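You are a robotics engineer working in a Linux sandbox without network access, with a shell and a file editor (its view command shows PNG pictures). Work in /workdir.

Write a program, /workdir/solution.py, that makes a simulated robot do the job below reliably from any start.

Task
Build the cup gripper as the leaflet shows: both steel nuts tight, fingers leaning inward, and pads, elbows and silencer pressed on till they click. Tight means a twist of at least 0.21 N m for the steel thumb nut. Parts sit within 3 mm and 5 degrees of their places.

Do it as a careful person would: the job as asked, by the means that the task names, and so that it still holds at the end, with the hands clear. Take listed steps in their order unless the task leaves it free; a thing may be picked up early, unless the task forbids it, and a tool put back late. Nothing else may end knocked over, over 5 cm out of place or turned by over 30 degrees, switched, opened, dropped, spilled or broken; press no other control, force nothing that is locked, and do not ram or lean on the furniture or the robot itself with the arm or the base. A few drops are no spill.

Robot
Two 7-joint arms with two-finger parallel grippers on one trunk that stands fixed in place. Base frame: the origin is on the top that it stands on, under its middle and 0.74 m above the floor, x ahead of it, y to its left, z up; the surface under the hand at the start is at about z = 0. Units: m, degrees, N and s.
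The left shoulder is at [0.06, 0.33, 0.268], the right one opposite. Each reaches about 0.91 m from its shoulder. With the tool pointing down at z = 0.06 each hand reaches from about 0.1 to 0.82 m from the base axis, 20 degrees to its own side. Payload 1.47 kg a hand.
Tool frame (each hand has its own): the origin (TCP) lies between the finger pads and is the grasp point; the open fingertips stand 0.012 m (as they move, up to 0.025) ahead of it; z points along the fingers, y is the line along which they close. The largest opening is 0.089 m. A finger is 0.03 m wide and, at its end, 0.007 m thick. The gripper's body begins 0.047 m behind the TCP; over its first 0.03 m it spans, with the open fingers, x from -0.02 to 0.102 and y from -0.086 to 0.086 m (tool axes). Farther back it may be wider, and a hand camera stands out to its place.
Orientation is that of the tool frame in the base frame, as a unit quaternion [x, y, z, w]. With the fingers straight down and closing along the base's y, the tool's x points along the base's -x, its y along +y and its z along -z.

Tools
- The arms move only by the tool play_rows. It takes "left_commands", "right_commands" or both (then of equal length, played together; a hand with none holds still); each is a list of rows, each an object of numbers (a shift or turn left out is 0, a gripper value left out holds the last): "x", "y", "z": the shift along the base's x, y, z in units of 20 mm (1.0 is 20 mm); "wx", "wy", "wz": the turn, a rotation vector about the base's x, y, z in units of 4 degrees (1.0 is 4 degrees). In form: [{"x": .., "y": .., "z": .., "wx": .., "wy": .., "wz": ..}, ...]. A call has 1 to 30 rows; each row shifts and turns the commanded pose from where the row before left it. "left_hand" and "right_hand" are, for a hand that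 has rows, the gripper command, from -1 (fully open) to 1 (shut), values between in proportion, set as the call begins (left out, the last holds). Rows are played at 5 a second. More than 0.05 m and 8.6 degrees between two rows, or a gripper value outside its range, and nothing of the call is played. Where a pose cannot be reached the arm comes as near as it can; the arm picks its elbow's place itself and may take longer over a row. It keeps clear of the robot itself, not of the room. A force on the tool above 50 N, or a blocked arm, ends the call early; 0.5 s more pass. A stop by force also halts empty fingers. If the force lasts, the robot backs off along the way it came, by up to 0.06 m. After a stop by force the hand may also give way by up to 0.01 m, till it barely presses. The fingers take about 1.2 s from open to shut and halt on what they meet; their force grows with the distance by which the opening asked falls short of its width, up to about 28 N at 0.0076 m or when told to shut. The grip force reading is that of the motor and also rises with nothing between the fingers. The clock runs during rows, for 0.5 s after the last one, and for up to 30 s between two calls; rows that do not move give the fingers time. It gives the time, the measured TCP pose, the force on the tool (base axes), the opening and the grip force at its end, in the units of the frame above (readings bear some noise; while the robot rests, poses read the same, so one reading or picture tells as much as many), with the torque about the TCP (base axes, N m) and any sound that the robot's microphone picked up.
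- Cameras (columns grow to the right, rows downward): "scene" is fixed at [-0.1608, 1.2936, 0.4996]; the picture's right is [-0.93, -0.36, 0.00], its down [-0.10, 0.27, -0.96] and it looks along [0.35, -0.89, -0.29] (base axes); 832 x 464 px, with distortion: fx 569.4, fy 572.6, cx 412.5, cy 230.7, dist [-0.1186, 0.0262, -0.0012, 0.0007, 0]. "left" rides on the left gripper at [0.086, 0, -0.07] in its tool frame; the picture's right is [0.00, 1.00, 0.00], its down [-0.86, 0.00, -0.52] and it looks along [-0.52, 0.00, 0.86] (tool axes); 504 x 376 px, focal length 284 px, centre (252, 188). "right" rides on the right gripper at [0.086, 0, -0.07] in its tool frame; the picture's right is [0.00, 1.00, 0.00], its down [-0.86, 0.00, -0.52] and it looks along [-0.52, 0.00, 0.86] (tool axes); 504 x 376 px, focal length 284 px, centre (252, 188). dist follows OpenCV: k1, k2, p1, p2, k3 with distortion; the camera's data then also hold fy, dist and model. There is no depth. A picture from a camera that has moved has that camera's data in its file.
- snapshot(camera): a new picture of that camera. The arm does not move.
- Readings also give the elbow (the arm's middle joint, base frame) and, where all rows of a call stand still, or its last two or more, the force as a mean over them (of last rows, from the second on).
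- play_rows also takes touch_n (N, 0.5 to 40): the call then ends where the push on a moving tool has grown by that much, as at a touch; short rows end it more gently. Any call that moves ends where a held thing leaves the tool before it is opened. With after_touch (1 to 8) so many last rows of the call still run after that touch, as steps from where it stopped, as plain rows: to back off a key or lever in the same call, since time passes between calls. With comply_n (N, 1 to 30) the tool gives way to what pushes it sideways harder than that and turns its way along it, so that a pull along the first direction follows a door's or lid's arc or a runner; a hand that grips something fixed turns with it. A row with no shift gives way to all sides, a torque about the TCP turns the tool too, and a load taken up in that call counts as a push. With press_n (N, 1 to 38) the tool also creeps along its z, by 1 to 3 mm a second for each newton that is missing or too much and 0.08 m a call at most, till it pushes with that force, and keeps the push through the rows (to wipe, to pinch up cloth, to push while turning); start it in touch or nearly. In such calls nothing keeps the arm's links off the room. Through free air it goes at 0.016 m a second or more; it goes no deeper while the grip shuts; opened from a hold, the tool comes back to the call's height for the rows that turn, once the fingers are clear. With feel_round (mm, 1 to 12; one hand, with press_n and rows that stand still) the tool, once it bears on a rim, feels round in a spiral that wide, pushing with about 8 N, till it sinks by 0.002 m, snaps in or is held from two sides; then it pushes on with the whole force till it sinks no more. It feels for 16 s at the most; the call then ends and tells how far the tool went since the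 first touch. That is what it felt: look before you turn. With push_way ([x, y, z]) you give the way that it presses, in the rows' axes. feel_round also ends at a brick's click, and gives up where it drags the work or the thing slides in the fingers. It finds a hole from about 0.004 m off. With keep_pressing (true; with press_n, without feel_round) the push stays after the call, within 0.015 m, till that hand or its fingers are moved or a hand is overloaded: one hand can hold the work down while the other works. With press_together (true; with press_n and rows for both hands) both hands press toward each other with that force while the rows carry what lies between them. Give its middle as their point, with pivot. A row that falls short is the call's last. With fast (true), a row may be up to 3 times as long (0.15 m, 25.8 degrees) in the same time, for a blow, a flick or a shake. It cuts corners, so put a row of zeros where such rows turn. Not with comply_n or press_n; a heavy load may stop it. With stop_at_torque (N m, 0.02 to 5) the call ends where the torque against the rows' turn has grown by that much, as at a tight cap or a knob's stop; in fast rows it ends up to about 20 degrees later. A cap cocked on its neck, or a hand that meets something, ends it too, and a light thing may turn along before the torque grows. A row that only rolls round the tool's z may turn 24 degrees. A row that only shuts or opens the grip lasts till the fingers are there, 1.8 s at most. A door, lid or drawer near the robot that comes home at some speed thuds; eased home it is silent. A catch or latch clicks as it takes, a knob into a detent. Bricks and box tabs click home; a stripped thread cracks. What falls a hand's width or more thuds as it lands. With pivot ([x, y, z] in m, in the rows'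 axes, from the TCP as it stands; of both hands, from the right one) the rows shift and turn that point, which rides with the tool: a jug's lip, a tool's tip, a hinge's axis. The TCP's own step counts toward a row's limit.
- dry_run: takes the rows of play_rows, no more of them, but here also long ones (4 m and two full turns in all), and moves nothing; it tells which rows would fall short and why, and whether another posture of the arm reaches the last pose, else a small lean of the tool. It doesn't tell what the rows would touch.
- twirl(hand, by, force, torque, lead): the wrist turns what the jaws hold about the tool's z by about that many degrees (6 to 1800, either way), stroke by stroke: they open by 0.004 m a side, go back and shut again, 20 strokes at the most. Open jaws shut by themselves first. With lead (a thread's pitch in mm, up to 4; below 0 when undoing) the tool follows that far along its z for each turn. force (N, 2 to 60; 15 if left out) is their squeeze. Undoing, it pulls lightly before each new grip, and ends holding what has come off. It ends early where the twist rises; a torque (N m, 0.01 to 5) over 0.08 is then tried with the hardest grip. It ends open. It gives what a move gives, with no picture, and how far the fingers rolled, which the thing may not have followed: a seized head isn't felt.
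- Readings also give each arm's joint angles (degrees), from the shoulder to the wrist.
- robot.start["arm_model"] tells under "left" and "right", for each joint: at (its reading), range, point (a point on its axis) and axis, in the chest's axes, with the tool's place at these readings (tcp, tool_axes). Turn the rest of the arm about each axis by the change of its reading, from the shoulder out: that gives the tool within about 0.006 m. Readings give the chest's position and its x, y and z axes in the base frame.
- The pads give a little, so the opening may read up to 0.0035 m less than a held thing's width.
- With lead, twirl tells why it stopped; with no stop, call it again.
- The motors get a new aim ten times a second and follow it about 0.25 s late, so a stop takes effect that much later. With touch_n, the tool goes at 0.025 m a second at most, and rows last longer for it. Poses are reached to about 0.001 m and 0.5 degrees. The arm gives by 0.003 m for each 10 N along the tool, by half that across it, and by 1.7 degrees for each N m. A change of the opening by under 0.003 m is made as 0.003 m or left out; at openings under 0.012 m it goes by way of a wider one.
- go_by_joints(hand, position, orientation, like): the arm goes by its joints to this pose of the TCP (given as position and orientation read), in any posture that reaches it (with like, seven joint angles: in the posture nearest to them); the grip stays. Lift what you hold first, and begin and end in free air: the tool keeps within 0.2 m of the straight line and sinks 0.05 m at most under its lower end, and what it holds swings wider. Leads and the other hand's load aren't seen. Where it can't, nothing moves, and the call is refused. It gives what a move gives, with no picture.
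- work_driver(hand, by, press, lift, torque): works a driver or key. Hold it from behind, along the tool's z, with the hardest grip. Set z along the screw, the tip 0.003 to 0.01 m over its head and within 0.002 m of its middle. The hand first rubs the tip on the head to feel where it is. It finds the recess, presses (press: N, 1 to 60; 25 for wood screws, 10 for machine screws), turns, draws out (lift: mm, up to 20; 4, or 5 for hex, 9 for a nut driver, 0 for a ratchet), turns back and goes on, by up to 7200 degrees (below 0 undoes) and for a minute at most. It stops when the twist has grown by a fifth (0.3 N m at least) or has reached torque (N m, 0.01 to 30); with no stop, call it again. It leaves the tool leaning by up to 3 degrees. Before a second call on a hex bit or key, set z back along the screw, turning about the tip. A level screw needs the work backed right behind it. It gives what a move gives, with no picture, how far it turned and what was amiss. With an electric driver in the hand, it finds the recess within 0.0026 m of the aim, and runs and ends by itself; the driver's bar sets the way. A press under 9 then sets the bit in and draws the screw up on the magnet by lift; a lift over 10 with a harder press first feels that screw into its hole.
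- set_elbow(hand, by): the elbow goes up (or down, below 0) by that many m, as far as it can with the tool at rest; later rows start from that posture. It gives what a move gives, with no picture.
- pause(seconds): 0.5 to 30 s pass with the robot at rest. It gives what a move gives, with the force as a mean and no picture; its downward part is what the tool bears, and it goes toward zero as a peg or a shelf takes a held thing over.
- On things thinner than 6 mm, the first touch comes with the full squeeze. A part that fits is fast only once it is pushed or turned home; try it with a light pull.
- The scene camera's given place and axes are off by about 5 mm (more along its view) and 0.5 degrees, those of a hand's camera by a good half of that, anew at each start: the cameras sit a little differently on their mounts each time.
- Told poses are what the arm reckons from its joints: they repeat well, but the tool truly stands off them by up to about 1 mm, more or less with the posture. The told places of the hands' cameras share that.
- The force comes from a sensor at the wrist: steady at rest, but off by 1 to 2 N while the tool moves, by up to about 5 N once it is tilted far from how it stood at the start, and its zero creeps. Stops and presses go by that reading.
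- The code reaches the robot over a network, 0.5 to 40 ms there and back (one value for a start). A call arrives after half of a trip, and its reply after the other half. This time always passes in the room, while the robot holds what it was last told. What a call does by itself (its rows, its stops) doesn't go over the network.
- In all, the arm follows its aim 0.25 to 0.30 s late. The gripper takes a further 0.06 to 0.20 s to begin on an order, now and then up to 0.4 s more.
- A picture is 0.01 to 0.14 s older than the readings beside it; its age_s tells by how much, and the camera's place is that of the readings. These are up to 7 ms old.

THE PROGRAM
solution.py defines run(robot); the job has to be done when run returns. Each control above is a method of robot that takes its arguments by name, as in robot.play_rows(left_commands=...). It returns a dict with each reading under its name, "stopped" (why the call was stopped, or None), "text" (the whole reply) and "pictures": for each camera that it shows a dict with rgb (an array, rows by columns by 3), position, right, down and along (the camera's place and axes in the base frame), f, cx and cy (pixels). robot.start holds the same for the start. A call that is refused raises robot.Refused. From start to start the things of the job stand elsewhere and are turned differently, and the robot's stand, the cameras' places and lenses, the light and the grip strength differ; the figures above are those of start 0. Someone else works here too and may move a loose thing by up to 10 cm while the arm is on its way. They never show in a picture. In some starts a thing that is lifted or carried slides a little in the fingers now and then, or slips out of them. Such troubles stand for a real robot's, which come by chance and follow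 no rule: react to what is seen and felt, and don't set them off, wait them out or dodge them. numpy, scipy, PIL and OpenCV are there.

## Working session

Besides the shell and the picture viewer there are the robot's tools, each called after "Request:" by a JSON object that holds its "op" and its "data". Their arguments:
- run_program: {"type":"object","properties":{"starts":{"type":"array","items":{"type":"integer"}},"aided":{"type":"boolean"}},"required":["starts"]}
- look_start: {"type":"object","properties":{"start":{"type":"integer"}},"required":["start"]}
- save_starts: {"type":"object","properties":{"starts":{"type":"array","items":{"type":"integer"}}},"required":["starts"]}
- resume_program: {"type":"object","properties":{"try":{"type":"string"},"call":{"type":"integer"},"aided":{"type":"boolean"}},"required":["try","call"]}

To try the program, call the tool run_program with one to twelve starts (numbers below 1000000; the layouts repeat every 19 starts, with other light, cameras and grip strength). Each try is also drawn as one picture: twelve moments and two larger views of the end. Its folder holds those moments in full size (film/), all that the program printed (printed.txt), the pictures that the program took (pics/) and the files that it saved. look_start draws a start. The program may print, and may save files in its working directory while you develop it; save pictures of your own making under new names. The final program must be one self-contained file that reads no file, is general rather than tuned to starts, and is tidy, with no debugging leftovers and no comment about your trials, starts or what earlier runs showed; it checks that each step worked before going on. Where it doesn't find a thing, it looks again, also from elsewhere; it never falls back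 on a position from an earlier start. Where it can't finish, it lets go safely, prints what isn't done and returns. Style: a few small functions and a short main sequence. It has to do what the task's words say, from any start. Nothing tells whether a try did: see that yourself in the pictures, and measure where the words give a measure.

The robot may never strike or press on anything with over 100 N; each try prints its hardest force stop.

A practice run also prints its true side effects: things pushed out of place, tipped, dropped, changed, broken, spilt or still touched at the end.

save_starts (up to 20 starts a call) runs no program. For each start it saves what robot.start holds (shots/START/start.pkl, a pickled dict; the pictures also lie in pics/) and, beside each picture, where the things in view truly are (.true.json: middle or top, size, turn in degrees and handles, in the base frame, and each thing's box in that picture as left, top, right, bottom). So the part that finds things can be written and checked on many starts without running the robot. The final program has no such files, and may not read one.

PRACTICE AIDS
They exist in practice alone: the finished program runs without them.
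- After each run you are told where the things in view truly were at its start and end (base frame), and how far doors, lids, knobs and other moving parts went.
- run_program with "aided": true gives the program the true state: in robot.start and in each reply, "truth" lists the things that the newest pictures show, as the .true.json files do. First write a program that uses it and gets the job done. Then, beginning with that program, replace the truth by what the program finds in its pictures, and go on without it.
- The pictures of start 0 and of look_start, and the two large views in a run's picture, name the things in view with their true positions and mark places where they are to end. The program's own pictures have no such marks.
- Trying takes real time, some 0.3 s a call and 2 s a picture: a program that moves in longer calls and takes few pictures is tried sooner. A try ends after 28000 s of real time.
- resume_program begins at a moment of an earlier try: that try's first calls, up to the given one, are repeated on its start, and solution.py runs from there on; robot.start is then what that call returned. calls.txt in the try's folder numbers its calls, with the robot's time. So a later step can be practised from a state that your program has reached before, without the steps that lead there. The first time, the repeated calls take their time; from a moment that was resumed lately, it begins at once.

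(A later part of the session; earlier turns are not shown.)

```bash
cd /workdir && cat src/d_motion.py src/e_bench.py
```

```text
# ---------------------------------------------------------------- moving

ROW_KEYS = ('x', 'y', 'z', 'wx', 'wy', 'wz')
FULL_GAP = 89
HOME_JOINTS = [-5, -29, -34, 121, -16, 85, 16]
COLUMNS = np.array([(0.06, 0.33), (0.06, -0.33), (0, 0)])              # the arms' bases and the mast
HAND_MARKS = np.array([(0, 0, -0.06), (0.05, 0, -0.08), (0, 0, -0.2), (0, 0, -0.3)])


def rows_along(poses, step, turn):
    """Rows of at most step m and turn degrees that lead through the poses."""
    rows = []
    for a, b in itertools.pairwise(poses):
        shift, rotation = b[:3, 3] - a[:3, 3], turn_between(a, b)
        count = int(max(np.linalg.norm(shift) / step, np.linalg.norm(rotation) / turn)) + 1
        rows += [dict(zip(ROW_KEYS, (np.r_[shift / 0.02, rotation / 4] / count).tolist()))] * count
    return rows


class Arm:
    """One arm. Its ways are laid out in polar coordinates round its base: radius, azimuth, height,
    the wrist's twist (0 with the camera outward) and the tool's lean about the radius and across it."""

    def __init__(self, robot, side):
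        self.robot, self.side, self.reply = robot, side, robot.start
        self.inward = -1 if side == 'left' else 1
        self.base = np.array([0.06, -0.33 * self.inward, 0])
        self.home = self.unpolar((0.36, -50 * self.inward, 0.34, 0, 0, 0))
        picture = robot.start['pictures'][side]
        axes = Rotation.from_matrix(np.c_[picture['right'], picture['down'], picture['along']])
        self.mount = inv(self.pose) @ frame(picture['position'], axes.as_rotvec(degrees=True))
        self.load = self.held = self.origin = None     # the thing in the fingers, its pose among them, where it lay
        self.clicked, self.goal = False, self.home

    @property
    def pose(self):
        turn = Rotation.from_quat(self.reply[self.side + '_orientation'])
        return frame(self.reply[self.side + '_position'], turn.as_rotvec(degrees=True))

    @property
    def opening(self):
        return self.reply[self.side + '_opening']

    @property
    def force(self):
        return np.array(self.reply[self.side + '_wrist_force'])

    @property
    def askew(self):
        """Whether the elbow has drifted sideways, as it does bit by bit in straight moves."""
        _, pitch, roll, *_ = self.reply[self.side + '_joint angles']
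        return pitch < -40 or abs(roll) > 42

    def wrist(self, pose):
        """Points on the wrist in the tool frame; that of a leaning hand hangs below the tool's axis, toward the base."""
        leans = pose[2, 2] > -0.97
        return WRIST + 0.076 * leans * unit(apply(inv(pose), self.base) * (1, 1, 0))

    def polar(self, pose):
        offset, pointing = pose[:3, 3] - self.base, pose[:3, 2]
        lean = unit(np.cross(-Z, pointing)) * np.degrees(np.arccos(np.clip(-pointing[2], -1, 1)))
        twist = wrap(heading(-(frame(turn=-lean) @ pose)[:3, 0]) - heading(offset) + 180)
        return np.array([np.hypot(*offset[:2]), heading(offset), offset[2], twist, *apply(spin(-heading(offset)), lean)[:2]])

    def unpolar(self, polar):
        radius, azimuth, z, twist, *lean = polar
        return frame(self.base, azimuth * Z) @ frame((radius, 0, z), (*lean, 0)) @ spin(twist - 180) @ DOWN

    def sweep(self, stations):
        """Poses some 2 cm apart along a way through the stations."""
        poses = stations[:1]
        for a, b in itertools.pairwise(map(self.polar, stations)):
            count = int(abs((b - a) / (0.02, 3, 0.04, 8, 8, 8)).max()) + 1
            poses += [self.unpolar(a + (b - a) * k / count) for k in range(1, count + 1)]
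        return poses

    def strain(self, pose):
        """How near the pose is to the ends of the arm's range, or to the robot itself; infinite beyond them."""
        radius, _, _, twist, _, inward_lean = self.polar(pose)
        shares = np.array([(np.linalg.norm((apply(pose, -0.28 * Z) - self.base)[:2]) - 0.44) / 0.262, twist / 172])
        nearest = np.linalg.norm(apply(pose, HAND_MARKS)[:, None, :2] - COLUMNS, axis=2).min()
        straight = -inward_lean - 100 * max(radius - 0.2, 0.1)     # a hand in line with the forearm swings the elbow out
        return 2 * (shares ** 6).sum() + 90 * max(0, 0.18 - nearest) + max(0, straight) if abs(shares).max() < 1 else np.inf

    def reaches(self, poses):
        """Whether the arm can follow the poses."""
        marks = [poses[round(i)] for i in np.linspace(0, len(poses) - 1, min(len(poses), 30))]
        try:
            reply = self.robot.dry_run(**{self.side + '_commands': rows_along([self.pose, *marks], 1, 180)})
        except self.robot.Refused:
            return False
        return 'fall short' not in reply['text']

    def play(self, poses, step=0.04, still=1, **options):
        """Moves through the poses; returns why it stopped early, or None."""
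        rows = rows_along([self.pose, *poses], step, 8) + [{}] * still
        for first in range(0, len(rows), 30):
            self.reply = self.robot.play_rows(**{self.side + '_commands': rows[first:first + 30]}, **options)
            self.clicked |= bool(re.search('heard:.*(snap|click)', self.reply['text']))
            if 'out of reach' in self.reply['text']:
                return f'the {self.side} arm fell short of its aim'
            if self.reply['stopped']:
                return self.reply['stopped']

    def go(self, *poses):
        """Moves through the poses in free air."""
        if stopped := self.play(poses):
            raise Trouble(stopped)

    def go_home_by_joints(self):
        """Goes home into a fresh posture, with the elbow up."""
        if self.pose[2, 3] < 0.3:
            self.play([shifted(self.pose, (0.3 - self.pose[2, 3]) * Z)])
        turn = Rotation.from_matrix(self.home[:3, :3]).as_quat()
        self.reply = self.robot.go_by_joints(hand=self.side, position=self.home[:3, 3].tolist(),
                                             orientation=turn.tolist(), like=HOME_JOINTS)

    def sink(self, point, goal, heights, touch=4):
        """Lowers a point of the tool frame to these heights over the goal, each time taking out what it has
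        strayed; True if it ends on a touch. It does not turn, as the wrist has play."""
        for height in heights:
            shift = goal + height * Z - apply(self.pose, point)
            if stopped := self.play([shifted(self.pose, shift)], step=0.004, touch_n=touch):
                if 'force' not in stopped:
                    raise Trouble(stopped)
                return True
        return False

    def set_gap(self, gap):
        """Brings the fingers gap mm apart; 0 grips."""
        self.play([], still=1 if gap == 0 else 2, **{self.side + '_hand': float(np.clip(1 - 2 * gap / 88.8, -1, 1))})
        for _ in range(4):
            before = self.opening
            self.play([])
            if abs(self.opening - before) < 0.4 * MM:
                break

    def look(self):
        return View(self, self.robot.snapshot(camera=self.side)['pictures'][self.side])


class Ground:
    """The heights that a hand has to stay above, widened by three margins."""

    def __init__(self, things, clutter, fringe):
        sure = np.maximum(heights(things), clutter)
        self.tops = np.maximum(sure, fringe)
        self.layers = [cv2.dilate(tops, disc(cells)) for tops, cells in ((self.tops, 7), (self.tops, 4), (sure, 2))]

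    def dip(self, tool, cloud, layer=0):
        """How deep points of the tool frame lie in the ground; those far from the fingertips count lower."""
        points = apply(tool, cloud)
        return (self.layers[layer][cell_of(points)] - points[:, 2] + 0.05 * np.maximum(-cloud[:, 2], 0)).max()

    def crowding(self, arm, tool, gap):
        """0 where the hand has ample room, more where it has little, infinite where it would touch."""
        cloud = np.r_[hand_shape(gap).cloud, arm.wrist(tool)]
        return next((cost for layer, cost in enumerate((0, 1, 3)) if self.dip(tool, cloud, layer) < -0.3 * MM), np.inf)

    def route(self, arm, start, goal, cloud):
        """Poses from start to goal that pass in front of the robot and 2.5 cm over all that is on the way."""
        porches = [shifted(pose, max(0, 0.26 - pose[0, 3]) * X) for pose in (start, goal)]
        near = np.linalg.norm(start[:3, 3] - goal[:3, 3]) < 0.06 and np.linalg.norm(turn_between(start, goal)) < 30
        poses = arm.sweep([start, goal] if near else [start, *porches, goal])
        levels = maximum_filter1d([pose[2, 3] + self.dip(pose, np.r_[cloud, arm.wrist(pose)]) + 0.025 for pose in poses], 5)
        levels = np.maximum(levels, [pose[2, 3] for pose in poses])
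        levels = np.minimum(np.maximum.accumulate(levels), np.maximum.accumulate(levels[::-1])[::-1])
        return [shifted(pose, (level - pose[2, 3]) * Z) for pose, level in zip(poses, levels)] + [goal]


# ---------------------------------------------------------------- keeping track of the bench

LOOKOUTS = [(0.40, -50, 0), (0.40, -18, 0), (0.40, 14, 0), (0.42, 44, 0), (0.42, 72, 0),
            (0.36, 70, 140), (0.34, 38, 140), (0.34, 5, 140), (0.34, -30, 140)]     # radius, azimuth, twist
LOOKALIKES = [PISTON], [PAD], [ELBOW], [JAW, NUT, SILENCER, FINGER]
MOUNT_PLAY = (0.3, 0.3, 0.3, 0.4, 0.4, 0.4)
IN_SEAT = (1, 1, 0.7, 0.2, 0.2, 1)
NEAR_SEAT = (2, 2, 2, 0.3, 0.3, 5)


def levelled(pose, z=0.0):
    return frame((*pose[:2, 3], z), heading(pose[:3, 0]) * Z)


def cloud_of(gap, part=None, held=None):
    """Points on the hand and on what it holds, in the tool frame."""
    hand = hand_shape(gap).cloud
    return hand if part is None else np.r_[hand, apply(held, part.kind.shape.cloud)]


def fringe(things):
    """Heights to allow for to both sides of the job's parts, where others' things may stand unseen."""
    sides = [thing.middle[1] for thing in things if thing.kind is not LEAFLET]
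    return np.float32(0.1) * ((CELLS[..., 1] < min(sides) - 0.065) | (CELLS[..., 1] > max(sides) + 0.065))


class Bench:
    """The two arms, and what is known of the things before them."""

    def __init__(self, robot):
        self.arms = [Arm(robot, 'left'), Arm(robot, 'right')]
        self.stand, self.things = Thing(STAND, np.eye(4)), []
        self.built = []        # the housing and the parts that sit on it, in order
        self.clutter = self.fringe = np.zeros(CELLS.shape[:2], 'float32')
        self.shunned = []      # where a hand has been in trouble
        self.surveys, self.stale = 0, True

    def loose(self, kind):
        return [part for part in of_kind(self.things, kind) if part not in self.built]

    def ground(self, without=None, stand=False):
        things = [thing for thing in self.things + [self.stand] * stand if thing is not without]
        return Ground(things, self.clutter, self.fringe)

    def travel(self, arm, goal):
        cloud, arm.goal = cloud_of(round(arm.opening / MM), arm.load, arm.held), goal
        arm.go(*self.ground(arm.load).route(arm, arm.pose, goal, cloud))

    def park(self, arm):
        if arm.askew or not close(arm.pose, arm.home):
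            with suppress(Trouble):
                self.travel(arm, arm.home)
            arm.go_home_by_joints()

    def look_round(self, arm):
        """Pictures from above all round the arm; each survey takes them from other places."""
        offset, views = (0, -14, -7)[self.surveys % 3], []
        arm.set_gap(FULL_GAP)
        for radius, azimuth, twist in LOOKOUTS:
            lookout = arm.unpolar((radius + offset / 400, (azimuth + offset) * arm.inward, 0.31, twist * arm.inward, 0, 0))
            arm.go(*arm.sweep([arm.pose, lookout @ spin(15, Y)]))
            views.append(arm.look())
        arm.go(*arm.sweep([arm.pose, arm.home]))
        return views

    def survey(self):
        """Looks over the whole bench, and finds the things that are not where they were known."""
        for arm in self.arms:
            self.park(arm)
        rounds = [self.look_round(arm) for arm in self.arms]
        if not self.surveys:
            for views in rounds:
                aim_at_fingers(views)
        plan, known = Plan(rounds[0] + rounds[1]), [self.stand]
        self.surveys += 1
        if self.built:
            self.track_housing(best_views(plan.views, self.built[0].middle), 0.12)
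        for thing in self.things:
            if thing in self.built or thing.kind is LEAFLET or self.confirm(thing, best_views(plan.views, thing.middle)):
                known.append(thing)
        for kinds in [HOUSING], [COVER]:
            discover(kinds, plan, known, False)
        if self.surveys == 1:
            refine({**dict.fromkeys(known[1:], ON_BENCH), **dict.fromkeys(self.arms, MOUNT_PLAY)}, plan.views)
            known += discover_leaflets(plan.views)
        for kinds in LOOKALIKES:
            discover(kinds, plan, known, self.surveys > 1)
        self.things, self.built = known[1:], self.built or of_kind(known, HOUSING)
        self.clutter, self.stale = plan.clutter(known), False
        if self.surveys == 1 and self.built:
            self.fringe = fringe(self.things)

    def confirm(self, part, views):
        """Corrects a loose part's pose by the views; False if they do not show it there."""
        if not views:
            return False
        refine({part: ON_BENCH}, views, others=self.things)
        rival = search(part.kind, [-part.pose[2, :3]], part.middle, 0.015, views)
        if support(rival, views) > support(part, views) * (1 if close(rival.pose, part.pose) else 1.15):
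            part.pose, part.score = rival.pose, rival.score
        return credit(part, views, shade=1) > 0.17

    def put_housing(self, pose, was):
        """Gives the housing a new pose; what sits on it goes along."""
        for part in self.built[1:]:
            part.pose = pose @ inv(was) @ part.pose
        self.built[0].pose = pose

    def track_housing(self, views, span=0.012):
        """Corrects the housing's pose by the views, and searches within span if it has been shifted."""
        housing = self.built[0]
        known = levelled(housing.pose)
        for wide in False, True:
            start = self.seek_housing(known, views, span) if wide else known
            self.put_housing(start, housing.pose)
            refine({housing: ON_BENCH}, views, (5, 4, 3, 2, 2, 1.5), self.things)
            self.put_housing(housing.pose, start)
            if housing.score > (0.25 if wide else 0.4):
                return
        self.put_housing(known, housing.pose)
        raise Trouble('the housing is not where it was')

    def seek_housing(self, known, views, span):
        """The pose within span at which the housing and what sits on it fit the views best."""
        step, tries = max(span / 24, 1.5 * MM), []
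        shifts = lattice(span, span, 0, step=step)
        for yaw in np.arange(-span, span, step) * 500:
            self.put_housing(known @ spin(yaw), self.built[0].pose)
            matches = sum(view.match(part, shifts, step, self.things) for part in self.built for view in views)
            tries.append((matches.max(), shifted(known @ spin(yaw), shifts[matches.argmax()])))
        return max(tries, key=lambda fit: fit[0])[1]

    def track_load(self, arm, view):
        """Corrects the pose of the part in the fingers, which may have slid down."""
        part, slides = arm.load, np.outer(np.arange(-12, 4, 0.5) * MM, Z)
        part.pose = arm.pose @ arm.held
        part.pose = shifted(part.pose, slides[(view.match(part, slides, MM, self.things) - abs(slides[:, 2]) / 2).argmax()])
        refine({part: (0.1, 0.1, 1, 0.1, 0.1, 0.1)}, [view], (3, 2, 1.5), self.things)
        arm.held = inv(arm.pose) @ part.pose
```

```bash
cd /workdir && cat src/f_plan.py src/g_job.py
```

```text
# ---------------------------------------------------------------- choosing how to carry a part

@dataclass(eq=False)
class Hold:
    """A way to take a part."""
    tool: np.ndarray       # the tool's pose in the part's frame as the fingers shut
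    held: np.ndarray       # the part's pose in the tool frame once they have
    width: float
    pitch: float           # the tool's lean about the line of closing; above 0 the camera is raised
    skew: float            # how far the fingers stand askew to the part
    cost: float

    @property
    def gap(self):
        return round(self.width + 14 + abs(self.skew) / 2)


@dataclass(eq=False)
class Move:
    arm: Arm
    hold: Hold
    target: np.ndarray     # where the part is to go
    cost: float


def upright(pose):
    return pose[2, 2] > 0.95


def tool_at(point, across, pitch, grip):
    """The tool's pose with a point between its pads, as deep as the bench and the part allow."""
    sin, cos = np.sin(np.radians(pitch)), np.cos(np.radians(pitch))
    share = min(grip.depth, point[2] / MM - 1.5) / (15 * abs(sin) + grip.depth * cos)
    on_pad = (np.sign(-pitch) * 15 * (1 - share) * MM, 0, fingertip(grip.width * MM) - grip.depth * share * MM)
    return frame(point, (across - 90) * Z) @ DOWN @ spin(pitch, Y) @ frame(-np.array(on_pad))


def holds(kind, pose, pitches, skews=(0,)):
    """The ways to take a part with fingers that close along a level line."""
    for twin, (rank, grip) in itertools.product(kind.alike(pose), enumerate(kind.grips)):
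        across = twin[:3, :3] @ grip.across
        if abs(across[2]) < 0.22:
            point = apply(twin, np.array(grip.point) * MM)
            flips = (0, 180) if kind.sweep == 360 else (0,)
            for flip, pitch, skew in itertools.product(flips, pitches, skews if kind.sweep or not upright(pose) else (0,)):
                square, tool = (tool_at(point, heading(across) + flip + turn, pitch, grip) for turn in (0, skew))
                cost = rank + abs(pitch) / 40 + abs(skew) / 6
                yield Hold(inv(pose) @ tool, inv(square) @ twin, grip.width, pitch, skew, cost)


class Planner:
    """Finds the next move that brings a part to its slot, if need be by way of a free spot on the bench."""

    def __init__(self, bench, part, slot):
        self.bench, self.part, self.slot = bench, part, slot
        self.ground, self.efforts, self.takeable = bench.ground(part, stand=True), {}, {}

    def effort(self, arm, tool, gap):
        key = arm, (tool.round(3) + 0.0).tobytes(), gap
        if key not in self.efforts:
            strain = arm.strain(tool) + sum(6 for pose in self.bench.shunned if close(pose, tool))
            self.efforts[key] = strain + self.ground.crowding(arm, tool, gap) if strain < np.inf else strain
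        return self.efforts[key]

    def picks(self, pose, pitches, skews=(0,)):
        for hold, arm in itertools.product(holds(self.part.kind, pose, pitches, skews), self.bench.arms):
            cost = hold.cost + self.effort(arm, pose @ hold.tool, hold.gap)
            if cost < np.inf:
                yield Move(arm, hold, pose, cost)

    def moves(self, picks, targets):
        """The ways to go on from the picks to the targets, which come with their costs; the best first."""
        found = []
        for pick, (target, cost) in itertools.product(picks, targets):
            tool = target @ inv(pick.hold.held)
            cost += pick.cost + self.effort(pick.arm, tool, round(pick.hold.width + 12))
            if cost < np.inf:
                found.append(Move(pick.arm, pick.hold, target, cost))
        return sorted(found, key=lambda move: move.cost)

    def direct(self, pose):
        """The moves from this pose to the slot; only a kind's best grip is true enough for that."""
        if not upright(pose):
            return []
        picks = [pick for pick in self.picks(pose, (0,)) if pick.hold.width == self.part.kind.grips[0].width]
        return self.moves(picks, [(twin, 0) for twin in self.part.kind.alike(self.slot)])

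    @cached_property
    def spots(self):
        """Some places near the part that have room all round, with their costs."""
        room = cv2.distanceTransform((self.ground.tops == 0).astype('uint8'), cv2.DIST_L2, 5) * CELL
        worth = np.minimum(room, 0.1) - 0.08 * np.linalg.norm(CELLS - self.part.middle, axis=2)
        reach = np.min([np.linalg.norm(CELLS - arm.base, axis=2) for arm in self.bench.arms], axis=0)
        worth[(room < self.part.kind.shape.radius + 0.015) | (abs(reach - 0.38) > 0.14) | (CELLS[..., 0] < 0.14)] = -1
        found = []
        while len(found) < 6 and worth.max() > -1:
            best = np.unravel_index(worth.argmax(), worth.shape)
            found.append((CELLS[best], 2 - 20 * worth[best]))
            worth[np.linalg.norm(CELLS - CELLS[best], axis=2) < 0.11] = -1
        return found

    def rests(self, down):
        """Poses on the free spots, each with what it would cost to go on: to the slot, or from lying to standing."""
        found = []
        for (spot, cost), yaw in itertools.product(self.spots, range(0, 360, 30)):
            pose = frame(spot, yaw * Z) @ self.part.kind.rest(down)
            onward = self.direct(pose) if upright(pose) else self.moves(self.picks(pose, (55, -35)), self.stands)
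            if onward:
                found.append((pose, cost + onward[0].cost))
        return found

    @cached_property
    def stands(self):
        return self.rests(-Z)

    def staged(self):
        """The moves that stand the part on a free spot, or lay it there so that it can be stood up next."""
        pose, targets = self.part.pose, list(self.stands)
        if not upright(pose):
            down = X if pose[2, 2] < -0.95 else -pose[2, :3].round()
            targets += [(target, cost + 4 + 6 * len(self.part.stops)) for target, cost in self.rests(down)
                        if not any(close(target, stop) for stop in self.part.stops)]
        return self.moves(self.picks(pose, (0, 20, -20, 35, -35, 55), (0, 12, -12, 24, -24, 36, -36)), targets)

    def works(self, move):
        """Whether the robot itself finds the move within reach."""
        arm, hold = move.arm, move.hold
        if self.takeable.get((arm, hold), 3) == 0:
            return False
        self.bench.park(next(other for other in self.bench.arms if other is not arm))
        ground, pick, place = self.bench.ground(self.part), self.part.pose @ hold.tool, move.target @ inv(hold.held)
        there = ground.route(arm, arm.pose, above(pick), cloud_of(hold.gap)) + [pick] * 3
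        back = ground.route(arm, above(pick), arm.home, cloud_of(hold.gap))
        if (arm, hold) not in self.takeable and not arm.reaches(there + back):
            self.takeable[arm, hold] = 0
            return False
        self.takeable[arm, hold] = self.takeable.get((arm, hold), 3) - 1
        onward = ground.route(arm, above(pick), above(place), cloud_of(hold.gap, self.part, hold.held))
        return arm.reaches(there + onward + [place] * 3)


def above(pose, height=0.045):
    return shifted(pose, height * Z)


def choose_move(bench, parts, slot):
    """The part to take next, the move, and whether it ends in the slot."""
    for arm in bench.arms:
        if arm.askew:
            bench.park(arm)
    planners = [Planner(bench, part, slot) for part in parts]
    for final in True, False:
        options = [(planner, move) for planner in planners
                   for move in (planner.direct(planner.part.pose) if final else planner.staged())]
        for planner, move in sorted(options, key=lambda option: option[1].cost):
            if planner.works(move):
                return planner.part, move, final
    raise Trouble(f'no arm can carry the {parts[0].kind.name}')


# ---------------------------------------------------------------- handling

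def outlet_views(bench, arm, part):
    """A picture of a standing elbow from its outlet's side, where its turn shows best, if the arm gets there."""
    ground, gap = bench.ground(stand=True), round(arm.opening / MM)
    lookouts = {turn: part.pose @ frame(0.075 * Z, (180 + turn) * Z) @ DOWN for turn in range(-45, 46, 15)}
    costs = {turn: arm.strain(pose) + ground.crowding(arm, pose, gap) + abs(turn) / 15 for turn, pose in lookouts.items()}
    for turn in sorted(costs, key=costs.get):
        if costs[turn] < np.inf and arm.reaches(ground.route(arm, arm.pose, lookouts[turn], cloud_of(gap))):
            bench.travel(arm, lookouts[turn])
            return [arm.look()]
    return []


def pick_up(bench, part, move):
    """Takes the part after a close look; False if it does not lie as the move was planned for."""
    arm, hold, planned = move.arm, move.hold, part.pose
    arm.set_gap(hold.gap)
    views = outlet_views(bench, arm, part) if part.kind is ELBOW and upright(part.pose) else []
    bench.travel(arm, above(part.pose @ hold.tool))
    if not bench.confirm(part, views + [arm.look()]):
        bench.things.remove(part)
        raise Trouble(f'the {part.kind.name} is not where it was')
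    part.pose = min(part.kind.alike(part.pose), key=lambda twin: np.linalg.norm(turn_between(planned, twin)))
    if np.linalg.norm(part.pose[:3, 3] - planned[:3, 3]) > 0.005 or np.linalg.norm(turn_between(planned, part.pose)) > 9:
        return False
    tool = part.pose @ hold.tool
    arm.go(above(tool, 0.035))
    if arm.sink(np.zeros(3), tool[:3, 3], (0.02, 0.008, 0), touch=5) and arm.pose[2, 3] > tool[2, 3] + 0.002:
        raise Trouble(f'the fingers met something on the way down to the {part.kind.name}')
    arm.set_gap(0)
    if not -5 < arm.opening / MM - hold.width < 3 + abs(hold.skew) / 2:
        raise Trouble(f'the fingers missed the {part.kind.name}')
    arm.load, arm.held, arm.origin = part, hold.held, tool @ hold.held
    if not hold.skew:
        arm.held = shifted(hold.held, (inv(arm.pose) @ tool)[:3, 3] * (1, 0, 1))
    arm.go(above(arm.pose))
    return True


def let_go(arm):
    """Opens the fingers a little, and lifts them off the part."""
    arm.set_gap(min(arm.opening / MM + 12, FULL_GAP))
    arm.load = None
    arm.go(above(arm.pose))


def set_down(bench, arm, target):
    part = arm.load
    bench.travel(arm, above(target @ inv(arm.held)))
    for heights, touch in ((0.02, 0.008), 4), (np.arange(0.006, -0.005, -0.002), 2):
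        if arm.sink(arm.held[:3, 3], target[:3, 3], heights, touch):
            break
    part.pose, part.stops = target, (*part.stops, target)
    let_go(arm)


# ---------------------------------------------------------------- the job

@dataclass
class Step:
    name: str
    kind: Kind
    place: tuple           # in mm, in the housing's frame
    yaw: float = 0
    parent: int = 0        # what it sits on: 0 is the housing, 1 the part of the first step, and so on

    def ideal(self, bench):
        return bench.built[0].pose @ frame(np.array(self.place) * MM, self.yaw * Z)

    def slot(self, bench):
        """Where the part goes on; its parent may stand a little off its own place."""
        if not self.parent:
            return self.ideal(bench)
        return bench.built[self.parent].pose @ inv(STEPS[self.parent - 1].ideal(bench)) @ self.ideal(bench)


STEPS = [
    Step('piston', PISTON, (0, 0, 6)),
    Step('right jaw', JAW, (0, -44, 24), 90),
    Step('left jaw', JAW, (0, 44, 24), -90),
    Step('cover', COVER, (0, 0, 36)),
    Step('right nut', NUT, (0, -100, 48)),
    Step('left nut', NUT, (0, 100, 48)),
    Step('silencer', SILENCER, (-50.3, 0, 16)),
    Step('right elbow', ELBOW, (-50.3, -48.2, 16), 180),
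    Step('left elbow', ELBOW, (-50.3, 48.2, 16), 180),
    Step('right finger', FINGER, (0, -44, 54), 90, parent=2),
    Step('left finger', FINGER, (0, 44, 54), -90, parent=3),
    Step('right pad', PAD, (0, -33.8, 112), parent=10),
    Step('left pad', PAD, (0, 33.8, 112), parent=11),
]
PUSH_FITS = SILENCER, ELBOW, PAD
THREAD_PITCH = 1.25        # mm
NUT_TORQUE = 0.28          # N m; 0.21 counts as tight


def standoff(bench, arm, step):
    """How far the part in the fingers is above its seat."""
    return (arm.pose @ arm.held)[2, 3] - step.slot(bench)[2, 3]


def aim(bench, arm, step):
    """The step's slot, from a look at it and at the part in the fingers."""
    view = arm.look()
    bench.track_load(arm, view)
    bench.track_housing([view])
    if step.parent:
        refine({bench.built[step.parent]: IN_SEAT}, [view], others=bench.things)
    return step.slot(bench)


def is_on(bench, arm, step):
    """Whether the part in the fingers has gone into its slot; it may have slid, so the picture has the last word."""
    allowed = 0.011 if step.kind is NUT else 0.0035
    if standoff(bench, arm, step) > allowed:
        bench.track_load(arm, arm.look())
    return standoff(bench, arm, step) < allowed


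def coax(bench, arm, step):
    """Pushes gently while the part makes headway, and feels round once it bears on a rim; True if it went on."""
    stalls = 0
    while not is_on(bench, arm, step):
        if stalls == 2:
            return False
        height = arm.pose[2, 3]
        arm.play([], still=5, press_n=9, **(dict(feel_round=3) if stalls else {}))
        stalls = stalls + 1 if height - arm.pose[2, 3] < 0.0015 else 0
    return True


def engage(bench, arm, step, target):
    """Brings the part in the fingers down into its slot."""
    turn, arm.clicked = inv(step.slot(bench)) @ target, False
    rim = bench.ground(arm.load).dip(target, arm.load.kind.shape.cloud, 2)
    for _ in range(3):
        bench.travel(arm, above(target @ inv(arm.held), rim + 0.025))
        target = aim(bench, arm, step) @ turn
        arm.go(above(target @ inv(arm.held), rim + 0.02))
        arm.sink(arm.held[:3, 3], target[:3, 3], (rim + 0.012, rim + 0.006, rim + 0.002, -0.003))
        if coax(bench, arm, step):
            arm.load.pose = step.ideal(bench) @ turn
            return
        arm.go(above(arm.pose, rim + 0.02))
    raise Trouble(f'the {step.name} does not go on')


def screw_tight(bench, arm, step):
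    """Turns the nut down till the twist rises at its seat; one that binds sooner is backed off and run on again."""
    for _ in range(8):
        arm.reply = arm.robot.twirl(hand=arm.side, by=900, force=15, torque=NUT_TORQUE, lead=THREAD_PITCH)
        if 'torque asked' in str(arm.reply['stopped']):
            if standoff(bench, arm, step) < 0.004:
                return True
            arm.reply = arm.robot.twirl(hand=arm.side, by=-360, force=25, lead=-THREAD_PITCH)
    return False


def press(arm, forces):
    """Pushes down harder and harder till a click is heard, and gives way to what pushes the hand sideways."""
    for force in forces:
        if not arm.clicked:
            arm.play([shifted(arm.pose, arm.force * (1, 1, 0) * 0.15 * MM)], still=3, press_n=force)
    return arm.clicked


def click_home(arm):
    """Presses the part home; as it slides in the fingers under a hard push, the last of it is done from above."""
    if not press(arm, (9, 12, 15, 17, 19)):
        top = apply(arm.pose @ arm.held, arm.load.kind.shape.corners[:, 2].max() * Z)
        let_go(arm)
        arm.set_gap(0)
        arm.sink(fingertip(0) * Z, top, (0.012, 0.005, -0.005))
        press(arm, (12, 17, 22, 27, 33))
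        arm.go(above(arm.pose, 0.03))
        arm.set_gap(35)
    return arm.clicked


def fasten(bench, arm, step):
    """Makes the engaged part fast; False if it did not tighten or click."""
    if step.kind is NUT:
        return screw_tight(bench, arm, step)
    return step.kind not in PUSH_FITS or click_home(arm)


def release(bench, arm, step):
    """Lets go of a part that is on; the jaws tend to creep inward, so they are drawn back first."""
    if arm.load and (step.kind is JAW or step.parent):
        point, aside = arm.held[:3, 3], bench.built[0].pose[:3, 1] * np.sign(step.place[1]) * 0.6 * MM
        arm.sink(point, np.r_[step.ideal(bench)[:2, 3], apply(arm.pose, point)[2]] + aside, (0.0003, 0.0003))
    if arm.load:
        let_go(arm)


def sits_well(bench, arm, step):
    """Looks, if need be from two places, whether the part last put on is in its slot."""
    part = bench.built[-1]
    seat = inv(step.ideal(bench)) @ part.pose
    for retreat in (0, 0.04):
        lookout = above(step.ideal(bench) @ seat @ inv(arm.held) @ frame(-retreat * X), 0.045 + retreat)
        if not close(arm.pose, lookout) or retreat:
            bench.travel(arm, lookout)
        view = arm.look()
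        bench.track_housing([view])
        part.pose = ideal = step.ideal(bench) @ seat
        refine({part: NEAR_SEAT}, [view], others=bench.things)
        if part.score > 0.15 and np.linalg.norm((part.pose - ideal)[:3, 3]) < 0.003:
            return True
    return False


def recover(bench):
    """Empties the hands after a trouble, and parks them; a loose part still held goes back to where it lay."""
    bench.stale = True
    for arm in bench.arms:
        arm.play([], still=5)
        bench.shunned.append(arm.goal)
        if arm.load and arm.load not in bench.built:
            if arm.opening > 0.005:
                set_down(bench, arm, arm.origin)
            else:
                bench.things.remove(arm.load)
                arm.load = None
        if arm.load or arm.reply[arm.side + '_grip_force'] > 5:
            let_go(arm)
        bench.park(arm)


def fetch(bench, step):
    """Gets a part for the step into a hand that can put it on; returns that move."""
    for _ in range(10):
        if bench.stale or not bench.built or len(of_kind(bench.things, step.kind)) < step.kind.count:
            bench.survey()
            continue
        part, move, final = choose_move(bench, bench.loose(step.kind), step.slot(bench))
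        if pick_up(bench, part, move):
            if final:
                return move
            set_down(bench, move.arm, move.target)
    return None


def install(bench, step):
    """Does one step, and takes it up again after a trouble; False if it cannot be done."""
    fast = None
    for _ in range(8):
        try:
            if fast is None:
                move = fetch(bench, step)
                if not move:
                    return False
                engage(bench, move.arm, step, move.target)
                bench.built.append(move.arm.load)
                fast = fasten(bench, move.arm, step)
                release(bench, move.arm, step)
            if bench.stale:
                bench.survey()
            return fast and sits_well(bench, move.arm, step)
        except Trouble as trouble:
            print(f'{step.name}: {trouble}')
            recover(bench)
    return False


def run(robot):
    bench, todo = Bench(robot), list(STEPS)
    try:
        while todo and install(bench, todo[0]):
            todo.pop(0)
        for arm in bench.arms:
            bench.park(arm)
    except (Trouble, robot.Refused) as trouble:
        print(f'Giving up: {trouble}')
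    print('Not done: ' + ', '.join(step.name for step in todo) if todo else 'The gripper is built.')
```

```bash
cd /workdir && cat src/c_vision.py
```

```text
# ---------------------------------------------------------------- seeing

BINS = 8


@dataclass(eq=False)
class Thing:
    kind: Kind
    pose: np.ndarray
    score: float = 0.0
    stops: tuple = ()      # where it has been set down on its way
    drawn: tuple = None    # its heights over the bench, kept while it stays

    @property
    def middle(self):
        return apply(self.pose, self.kind.shape.middle)


def of_kind(things, kind):
    return [thing for thing in things if thing.kind is kind]


def sample(image, pixels, how=cv2.INTER_LINEAR):
    """Interpolated values of an image at an n by m by 2 array of pixels."""
    return cv2.remap(image, np.asarray(pixels, 'float32'), None, how)


def disc(radius):
    return cv2.getStructuringElement(cv2.MORPH_ELLIPSE, (2 * radius + 1,) * 2)


class View:
    """A picture of a hand camera, prepared for matching outlines."""

    def __init__(self, arm, picture):
        self.arm, self.tool, self.gap = arm, arm.pose, round(arm.opening / MM)
        self.focal, self.centre = picture['f'], np.array([picture['cx'], picture['cy']]) - 0.5
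        self.rgb = cv2.GaussianBlur(picture['rgb'].astype('float32') / 255, (0, 0), 0.7)
        self.size, self.spreads = np.array(self.rgb.shape[1::-1]), {}

    @property
    def camera(self):
        return self.tool @ self.arm.mount

    def pixels(self, local):
        return local[..., :2] / np.maximum(local[..., 2:], 0.01) * self.focal + self.centre

    def project(self, points):
        return self.pixels(apply(inv(self.camera), points))

    def scale(self, point):
        return self.focal / max(np.linalg.norm(point - self.camera[:3, 3]), 0.05)

    def at(self, image, points):
        """The image's values where the points show; at its border for points beyond."""
        u, v = np.moveaxis(np.clip(self.project(points) + 0.5, 0, self.size - 1).astype(int), -1, 0)
        return image[v, u]

    def shows(self, points):
        return self.at(self.free, points) > 0

    @cached_property
    def free(self):
        """1 where the picture is neither covered by the hand nor near its border."""
        free = np.zeros(self.rgb.shape[:2], 'uint8')
        free[3:-3, 3:-3] = 1
        for hull in hand_shape(self.gap).hulls[:7]:
            self.fill(free, apply(self.tool, hull.points), 0)
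        return cv2.erode(free, disc(3))

    def fill(self, mask, corners, value):
        if (apply(inv(self.camera), corners)[:, 2] > 0).any():
            cv2.fillConvexPoly(mask, cv2.convexHull(self.project(corners).round().astype('int32')), value)

    def covered(self, things):
        """Which pixels show one of the things, or lie close beside one."""
        mask = np.zeros_like(self.free)
        for thing in things:
            for hull in thing.kind.shape.hulls:
                self.fill(mask, apply(thing.pose, hull.points), 1)
        return cv2.dilate(mask, disc(9)) > 0

    @cached_property
    def colour(self):
        """Log brightness, redness and greenness of each pixel beside those of the bench."""
        colour = np.log(self.rgb + 0.02) @ np.array([[1 / 3, 1 / 3, 1 / 3], [1, 0, -1], [-0.5, 1, -0.5]]).T
        samples, bench = colour[::4, ::4][self.free[::4, ::4] > 0], np.array([-0.6, 0.2, 0.02])
        for scale in (3, 2, 1, 1):
            weight = np.exp(-(((samples - bench) / (0.3, 0.05, 0.03) / scale) ** 2).sum(1)) + 1e-12
            bench = weight @ samples / weight.sum()
        return (colour - bench).astype('float32')

    @cached_property
    def slopes(self):
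        mix = np.array([[1, 1, 1], [4.5, 0, -4.5], [-2.25, 4.5, -2.25]], 'float32') / 3
        channels = np.sqrt(self.rgb * 0.65 / np.quantile(self.rgb[::4, ::4], 0.8).item()) @ mix.T
        return [cv2.Sobel(channels, cv2.CV_32F, *order) / 8 for order in ((1, 0), (0, 1))]

    def outline(self, thing, others=()):
        """The thing's contour where the others do not hide it: points, their pixels and normals there."""
        points, tangents = thing.kind.shape.contour(apply(inv(thing.pose), self.camera[:3, 3]))
        seen = ~hidden(self.camera[:3, 3], apply(thing.pose, points), set(others) - {thing})
        points, tangents = points[seen], tangents[seen]
        points, ahead = apply(thing.pose, points), apply(thing.pose, points + 0.1 * MM * tangents)
        pixels = self.project(points)
        along = (self.project(ahead) - pixels) / (0.1 * MM) * thing.kind.shape.step * MM
        return points, pixels, along[:, ::-1] * (-1, 1)

    def edge_offsets(self, pixels, normals, reach):
        """How far along each normal the picture has an edge, and how far to trust it."""
        steps = np.arange(-reach - 1, reach + 1.1, 0.5)
        gx, gy = (sample(slope, pixels[:, None] + steps[:, None] * normals[:, None], cv2.INTER_CUBIC)
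                  for slope in self.slopes)
        nx, ny = normals.T[..., None, None]
        across, along = np.linalg.norm(gx * nx + gy * ny, axis=2), np.linalg.norm(gx * ny - gy * nx, axis=2)
        before, here, after = across[:, :-2], across[:, 1:-1], across[:, 2:]
        peak = (here > before) & (here >= after) & (here > 1.5 * along[:, 1:-1])
        best = np.arange(len(pixels)), (peak * here ** 0.3 * np.exp(-(steps[1:-1] / reach) ** 2)).argmax(1)
        before, here, after, peak = before[best], here[best], after[best], peak[best]
        offset = peak * (steps[1:-1][best[1]] + (before - after) / (4 * (before - 2 * here + after) - 1e-9))
        return offset, peak * here ** 2 / (here ** 2 + 0.007 ** 2) / (1 + (2 * offset / reach) ** 2) ** 2

    def match(self, thing, shifts, step, others=()):
        """The length of the thing's outline that the picture bears out, for each of its shifts."""
        points, _, normals = self.outline(thing, others)
        local = apply(inv(self.camera), points)
        scale = self.scale(thing.middle)
        pixels = self.pixels((local[:, None] + shifts @ self.camera[:3, :3]).astype('float32'))
        u, v = (np.clip(pixels[..., i] + 0.5, 0, self.size[i] - 1).astype('int32') for i in (0, 1))
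        bins = (np.arctan2(normals[:, 1], normals[:, 0]) / np.pi * BINS).round().astype('int32') % BINS
        found = self.evidence(int(np.clip(0.5 * step * scale, 1, 8)))[bins[:, None], v, u]
        return np.linalg.norm(normals, axis=1) / scale @ found

    @cached_property
    def ridges(self):
        """For each direction, how clearly an edge runs through each pixel, from 0 to 1."""
        gx, gy = self.slopes
        cos, sin = (gx * gx - gy * gy).sum(2), (2 * gx * gy).sum(2)
        strength = np.hypot(cos, sin) ** 0.5
        strength = np.maximum(strength - cv2.GaussianBlur(strength, (0, 0), 2.0), 0) ** 2
        clear, angle = strength / (strength + 0.005 ** 2) * self.free, np.arctan2(sin, cos) / 2
        return [(clear * np.cos(angle - k * np.pi / BINS) ** 16).astype('float32') for k in range(BINS)]

    def evidence(self, spread):
        """The ridges, spread by some pixels, less what any outline would find nearby."""
        if spread not in self.spreads:
            wide = np.array([cv2.dilate(ridge, disc(spread)) for ridge in self.ridges])
            self.spreads[spread] = (wide - cv2.blur(wide.mean(0), (41, 41)) - 0.15) * self.free
        return self.spreads[spread]


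def moved(pose, twist, pivot):
    """The pose after a small shift (mm) and turn (degrees) about the pivot, both in the base axes."""
    return frame(pivot + twist[:3] * MM, twist[3:]) @ shifted(pose, -pivot)


ON_BENCH = (10, 10, 0.7, 0.2, 0.2, 10)     # how far a pose may be off: mm along and degrees about x, y, z
ARM_PLAY = (0.3, 0.3, 0.3, 0.05, 0.05, 0.05)


def refine(slack, views, reaches=(4, 3, 2, 2, 1.5), others=()):
    """Fits outlines to edges. slack maps each thing to move, and each arm whose camera mount is to be
    corrected, to how far it may be off. Each thing's score becomes the share of its outline found."""
    things = [key for key in slack if isinstance(key, Thing)]
    slack = {**slack, **{view: ARM_PLAY for view in views}}
    slots = {key: np.arange(6 * i, 6 * i + 6) for i, key in enumerate(slack)}
    prior, total = np.concatenate(list(slack.values())) ** -2.0, np.zeros(6 * len(slack))
    told = [view.tool for view in views]
    for reach in reaches:
        matrix, vector = np.diag(prior), -prior * total
        for thing in things:
            found = seen = 1e-9
            for view in views:
                points, pixels, normals = view.outline(thing, [*things, *others])
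                keep = view.shows(points)
                if not keep.any():
                    continue
                points, length, normals = points[keep], np.linalg.norm(normals[keep], axis=1), unit(normals[keep])
                offset, trust = view.edge_offsets(pixels[keep], normals, reach)
                found, seen = found + length @ trust, seen + length.sum()
                pull = np.stack([((view.project(points + 0.01 * MM * axis) - pixels[keep]) * normals).sum(1) * 100
                                 for axis in (X, Y, Z)], axis=1)
                rate = lambda pivot: np.c_[pull, np.radians(np.cross((points - pivot) / MM, pull))]
                rates = {thing: rate(thing.middle), view: -rate(view.tool[:3, 3])}
                if view.arm in slack:
                    rates[view.arm] = rates[view] @ np.kron(np.eye(2), view.tool[:3, :3])
                slot, rates = np.concatenate([slots[key] for key in rates]), np.hstack(list(rates.values()))
                weighted = rates.T * trust * np.minimum(length, 6) / (4 * reach)
                matrix[np.ix_(slot, slot)] += weighted @ rates
                vector[slot] += weighted @ offset
            thing.score = found / seen
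        change = np.linalg.solve(matrix, vector)
        total += change
        for key, slot in slots.items():
            if isinstance(key, Thing):
                key.pose = moved(key.pose, change[slot], key.middle)
            elif isinstance(key, View):
                key.tool = moved(key.tool, change[slot], key.tool[:3, 3])
            else:
                key.mount = moved(key.mount, change[slot], np.zeros(3))
    for view, tool in zip(views, told):
        view.tool = tool


def hidden(eye, points, things):
    """Which points lie behind one of the things."""
    behind, rays = np.zeros(len(points), bool), unit(points - eye)
    for thing in things:
        if len(rays) and np.linalg.norm(np.cross(rays, thing.middle - eye), axis=1).min() < thing.kind.shape.radius:
            back = inv(thing.pose)
            behind |= thing.kind.shape.entry(apply(back, eye), apply(back, points), -0.4 * MM) < 1
    return behind


def lattice(*spans, step):
    return np.stack(np.meshgrid(*(np.arange(-span, span + step / 2, step) for span in spans)), -1).reshape(-1, 3)


def aim_at_fingers(views):
    """Shifts the camera mount of the views' arm so that its own fingers show where they are."""
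    view = copy(views[0])
    view.rgb, view.free = np.median([each.rgb for each in views], axis=0), np.ones_like(view.rgb[..., 0])
    fingers = Thing(Kind('fingers', finger_outline(view.gap), 1, STEEL, 360), view.tool)
    shifts = lattice(0.01, 0.01, 0.01, step=MM)
    fingers.pose = shifted(fingers.pose, shifts[view.match(fingers, shifts, MM).argmax()])
    refine({fingers: (5, 5, 5, 0.01, 0.01, 0.01)}, [view])
    view.arm.mount = inv(fingers.pose) @ view.camera
    views[0].spreads = {}
    return fingers.score


def search(kind, downs, spot, span, views):
    """The best fit of a thing of that kind at rest on the bench within span of the spot."""
    step = np.clip(kind.shape.radius / 24, 2.5 * MM, 10 * MM)
    turn, shifts, tries = np.degrees(1.5 * step / kind.shape.radius), lattice(span, span, 0, step=step), []
    for down in downs:
        sweep = kind.sweep or (360 if any(down[:2]) else 1)
        for yaw in np.arange(-sweep / 2, sweep / 2, turn):
            thing = Thing(kind, frame((*spot[:2], 0), yaw * Z) @ kind.rest(down))
            matches = sum(view.match(thing, shifts, step) for view in views)
            tries.append(Thing(kind, shifted(thing.pose, shifts[matches.argmax()]), matches.max()))
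    finalists = []
    for thing in sorted(tries, key=lambda thing: -thing.score):
        if len(finalists) < 4 and all(np.linalg.norm(turn_between(thing.pose, other.pose)) > 2.5 * turn
                                      for other in finalists):
            finalists.append(thing)
    for thing in finalists:
        scale = max(view.scale(thing.middle) for view in views)
        refine({thing: ON_BENCH}, views, np.geomspace(max(1.5 * step * scale, 3), 1.5, 5))
    return max(finalists, key=lambda thing: support(thing, views))


def support(thing, views):
    """The length of the thing's outline that the pictures bear out, less what chance would give."""
    return sum(view.match(thing, np.zeros((1, 3)), 0)[0] for view in views)


def credit(thing, views, shade=0):
    """How well the pictures bear the thing out in outline and colour: 0.25 or more where it is there."""
    shape = thing.kind.shape
    points = apply(thing.pose, (shape.cloud + shape.middle) / 2)
    colours = np.concatenate([view.at(view.colour, points)[view.shows(points)] for view in views])
    if len(colours) < len(points) / 2:
        return 0
    colour = np.median(colours, axis=0)
    colour[0] = min(colour[0] + shade, thing.kind.colour[0])     # glare may make it any brighter
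    return thing.score * min(1, 2 * thing.kind.likeness(colour))


def best_views(views, spot, count=5):
    """Those of the views that show the spot from nearest."""
    around = spot + lattice(0.02, 0.02, 0, step=0.02)
    showing = [view for view in views if view.shows(around).mean() > 0.6]
    return sorted(showing, key=lambda view: -view.scale(spot))[:count]


def blur(image, sigma):
    return cv2.GaussianBlur(image.astype('float32'), (0, 0), sigma)


# ---------------------------------------------------------------- the bench from above

CELL = 2 * MM
CELLS = np.moveaxis(np.mgrid[-100:426, -500:500, :1], 0, -1)[:, :, 0] * CELL
COARSE = CELLS[::2, ::2]


def cell_of(points):
    index = ((points[..., :2] - CELLS[0, 0, :2]) / CELL + 0.5).astype(int)
    return np.clip(index[..., 0], 0, CELLS.shape[0] - 1), np.clip(index[..., 1], 0, CELLS.shape[1] - 1)


def heights(things):
    """How high the things stand over each cell."""
    tops = np.zeros(CELLS.shape[:2], 'float32')
    for thing in things:
        if thing.drawn is None or not np.array_equal(thing.drawn[0], thing.pose):
            i, j = cell_of(apply(thing.pose, thing.kind.shape.corners))
            patch = np.s_[i.min():i.max() + 1, j.min():j.max() + 1]
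            floor, back = CELLS[patch].reshape(-1, 3), inv(thing.pose)
            top = 1 - thing.kind.shape.entry(apply(back, floor + Z), apply(back, floor))
            thing.drawn = thing.pose, patch, top.reshape(tops[patch].shape)
        _, patch, top = thing.drawn
        tops[patch] = np.maximum(tops[patch], top)
    return tops


def agreed(views, images, points, share):
    """For each point, the value that this share of the pictures showing it stay under; 0 if under two do."""
    stack = np.array([np.where(view.shows(points), view.at(image, points), np.inf) for view, image in zip(views, images)])
    count = np.isfinite(stack).sum(0)
    rank = ((count - 0.5) * share).astype(int)
    return np.where(count >= 2, np.take_along_axis(np.sort(stack, axis=0), rank[None], 0)[0], 0)


class Plan:
    """What a set of pictures shows on the bench: where it is not bare, and in which colours."""

    def __init__(self, views):
        self.views, self.edges = views, [blur(np.max(view.ridges, 0), 4) for view in views]
        self.busy = np.minimum(agreed(views, self.edges, COARSE + 0.012 * Z, 0.3) / 0.1, 1) ** 2
        self.colour = np.dstack([agreed(views, [view.colour[..., i] for view in views], COARSE + 0.012 * Z, 0.5)
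                                 for i in range(3)])

    def unexplained(self, known, margin):
        return self.busy * (cv2.dilate(heights(known), disc(round(margin / CELL)))[::2, ::2] == 0)

    def spots(self, kind, known):
        """Where a thing of that kind may be, the likeliest first: in a patch of its size and colour near the housing."""
        alike, size = self.unexplained(known, 0.012) * kind.likeness(self.colour), kind.shape.radius / (2 * CELL)
        if kind.shape.radius > 0.1:
            level = blur(kind.likeness(self.colour) * cv2.dilate(self.unexplained(known, 0.012), disc(8)), size / 3)
        else:
            _, labels, stats, _ = cv2.connectedComponentsWithStats((alike > 0.15).astype('uint8'))
            area = cv2.dilate(np.where(labels, stats[labels, cv2.CC_STAT_AREA], 0).astype('float32'), disc(4))
            level = blur(alike, 3) / (1 + (area / (12 * size ** 2)) ** 2)
        for housing in of_kind(known, HOUSING):
            level *= np.exp(-(np.linalg.norm(COARSE - housing.middle, axis=2) / 0.55) ** 4)
        peaks = (level == cv2.dilate(level, disc(round(size / 2) + 4))) & (level > 0.03)
        return COARSE[peaks][np.argsort(-level[peaks])] + 0.012 * Z

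    def clutter(self, known):
        """How high the things stand that are not known."""
        edges = [np.where(view.covered(known), np.inf, image) for view, image in zip(self.views, self.edges)]
        alive = (self.unexplained(known, 0.02) > 0.5) & (agreed(self.views, edges, COARSE + 0.012 * Z, 0.3) > 0.07)
        alive = cv2.morphologyEx(alive.astype('uint8'), cv2.MORPH_OPEN, disc(2)) > 0
        tops = np.zeros(alive.shape, 'float32')
        for z in (0.03, 0.05, 0.075, 0.1, 0.13, 0.17, 0.28):
            tops[alive] = z
            near = cv2.dilate(alive.astype('uint8'), disc(1)) > 0
            alive[near] = agreed(self.views, edges, COARSE[near] + z * Z, 0.2) > 0.07
        tops = cv2.morphologyEx(tops, cv2.MORPH_CLOSE, disc(5))
        return np.kron(tops, np.ones((2, 2), 'float32'))


def discover(kinds, plan, known, fallen):
    """Adds to the known things the missing ones of these kinds, which look much alike."""
    for spot in plan.spots(kinds[0], known)[:2 * sum(kind.count for kind in kinds) + 3]:
        missing = [kind for kind in kinds if len(of_kind(known, kind)) < kind.count]
        views = best_views(plan.views, spot)
        if missing and len(views) > 1 and not cv2.dilate(heights(known), disc(4))[cell_of(spot)]:
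            fits = [search(kind, kind.downs + kind.tumbles * fallen, spot, 0.0225, views) for kind in missing]
            best = max(fits, key=lambda thing: support(thing, views))
            if credit(best, views) > 0.28:
                known.append(best)


def discover_leaflets(views):
    """The leaflets that stand along the back of the bench, facing the robot."""
    fits, found = [], []
    for spot in np.array([0.6, 0, 0.1]) + np.outer((-0.45, 0, 0.45), Y):
        near = [view for view in views if view.scale(spot) > 450]
        fits += [search(LEAFLET, LEAFLET.downs, spot, 0.24, near)] if near else []
    for fit in sorted(fits, key=lambda fit: -fit.score):
        if credit(fit, views) > 0.6 and all(np.linalg.norm(fit.middle - other.middle) > 0.35 for other in found):
            found.append(fit)
    return found
```

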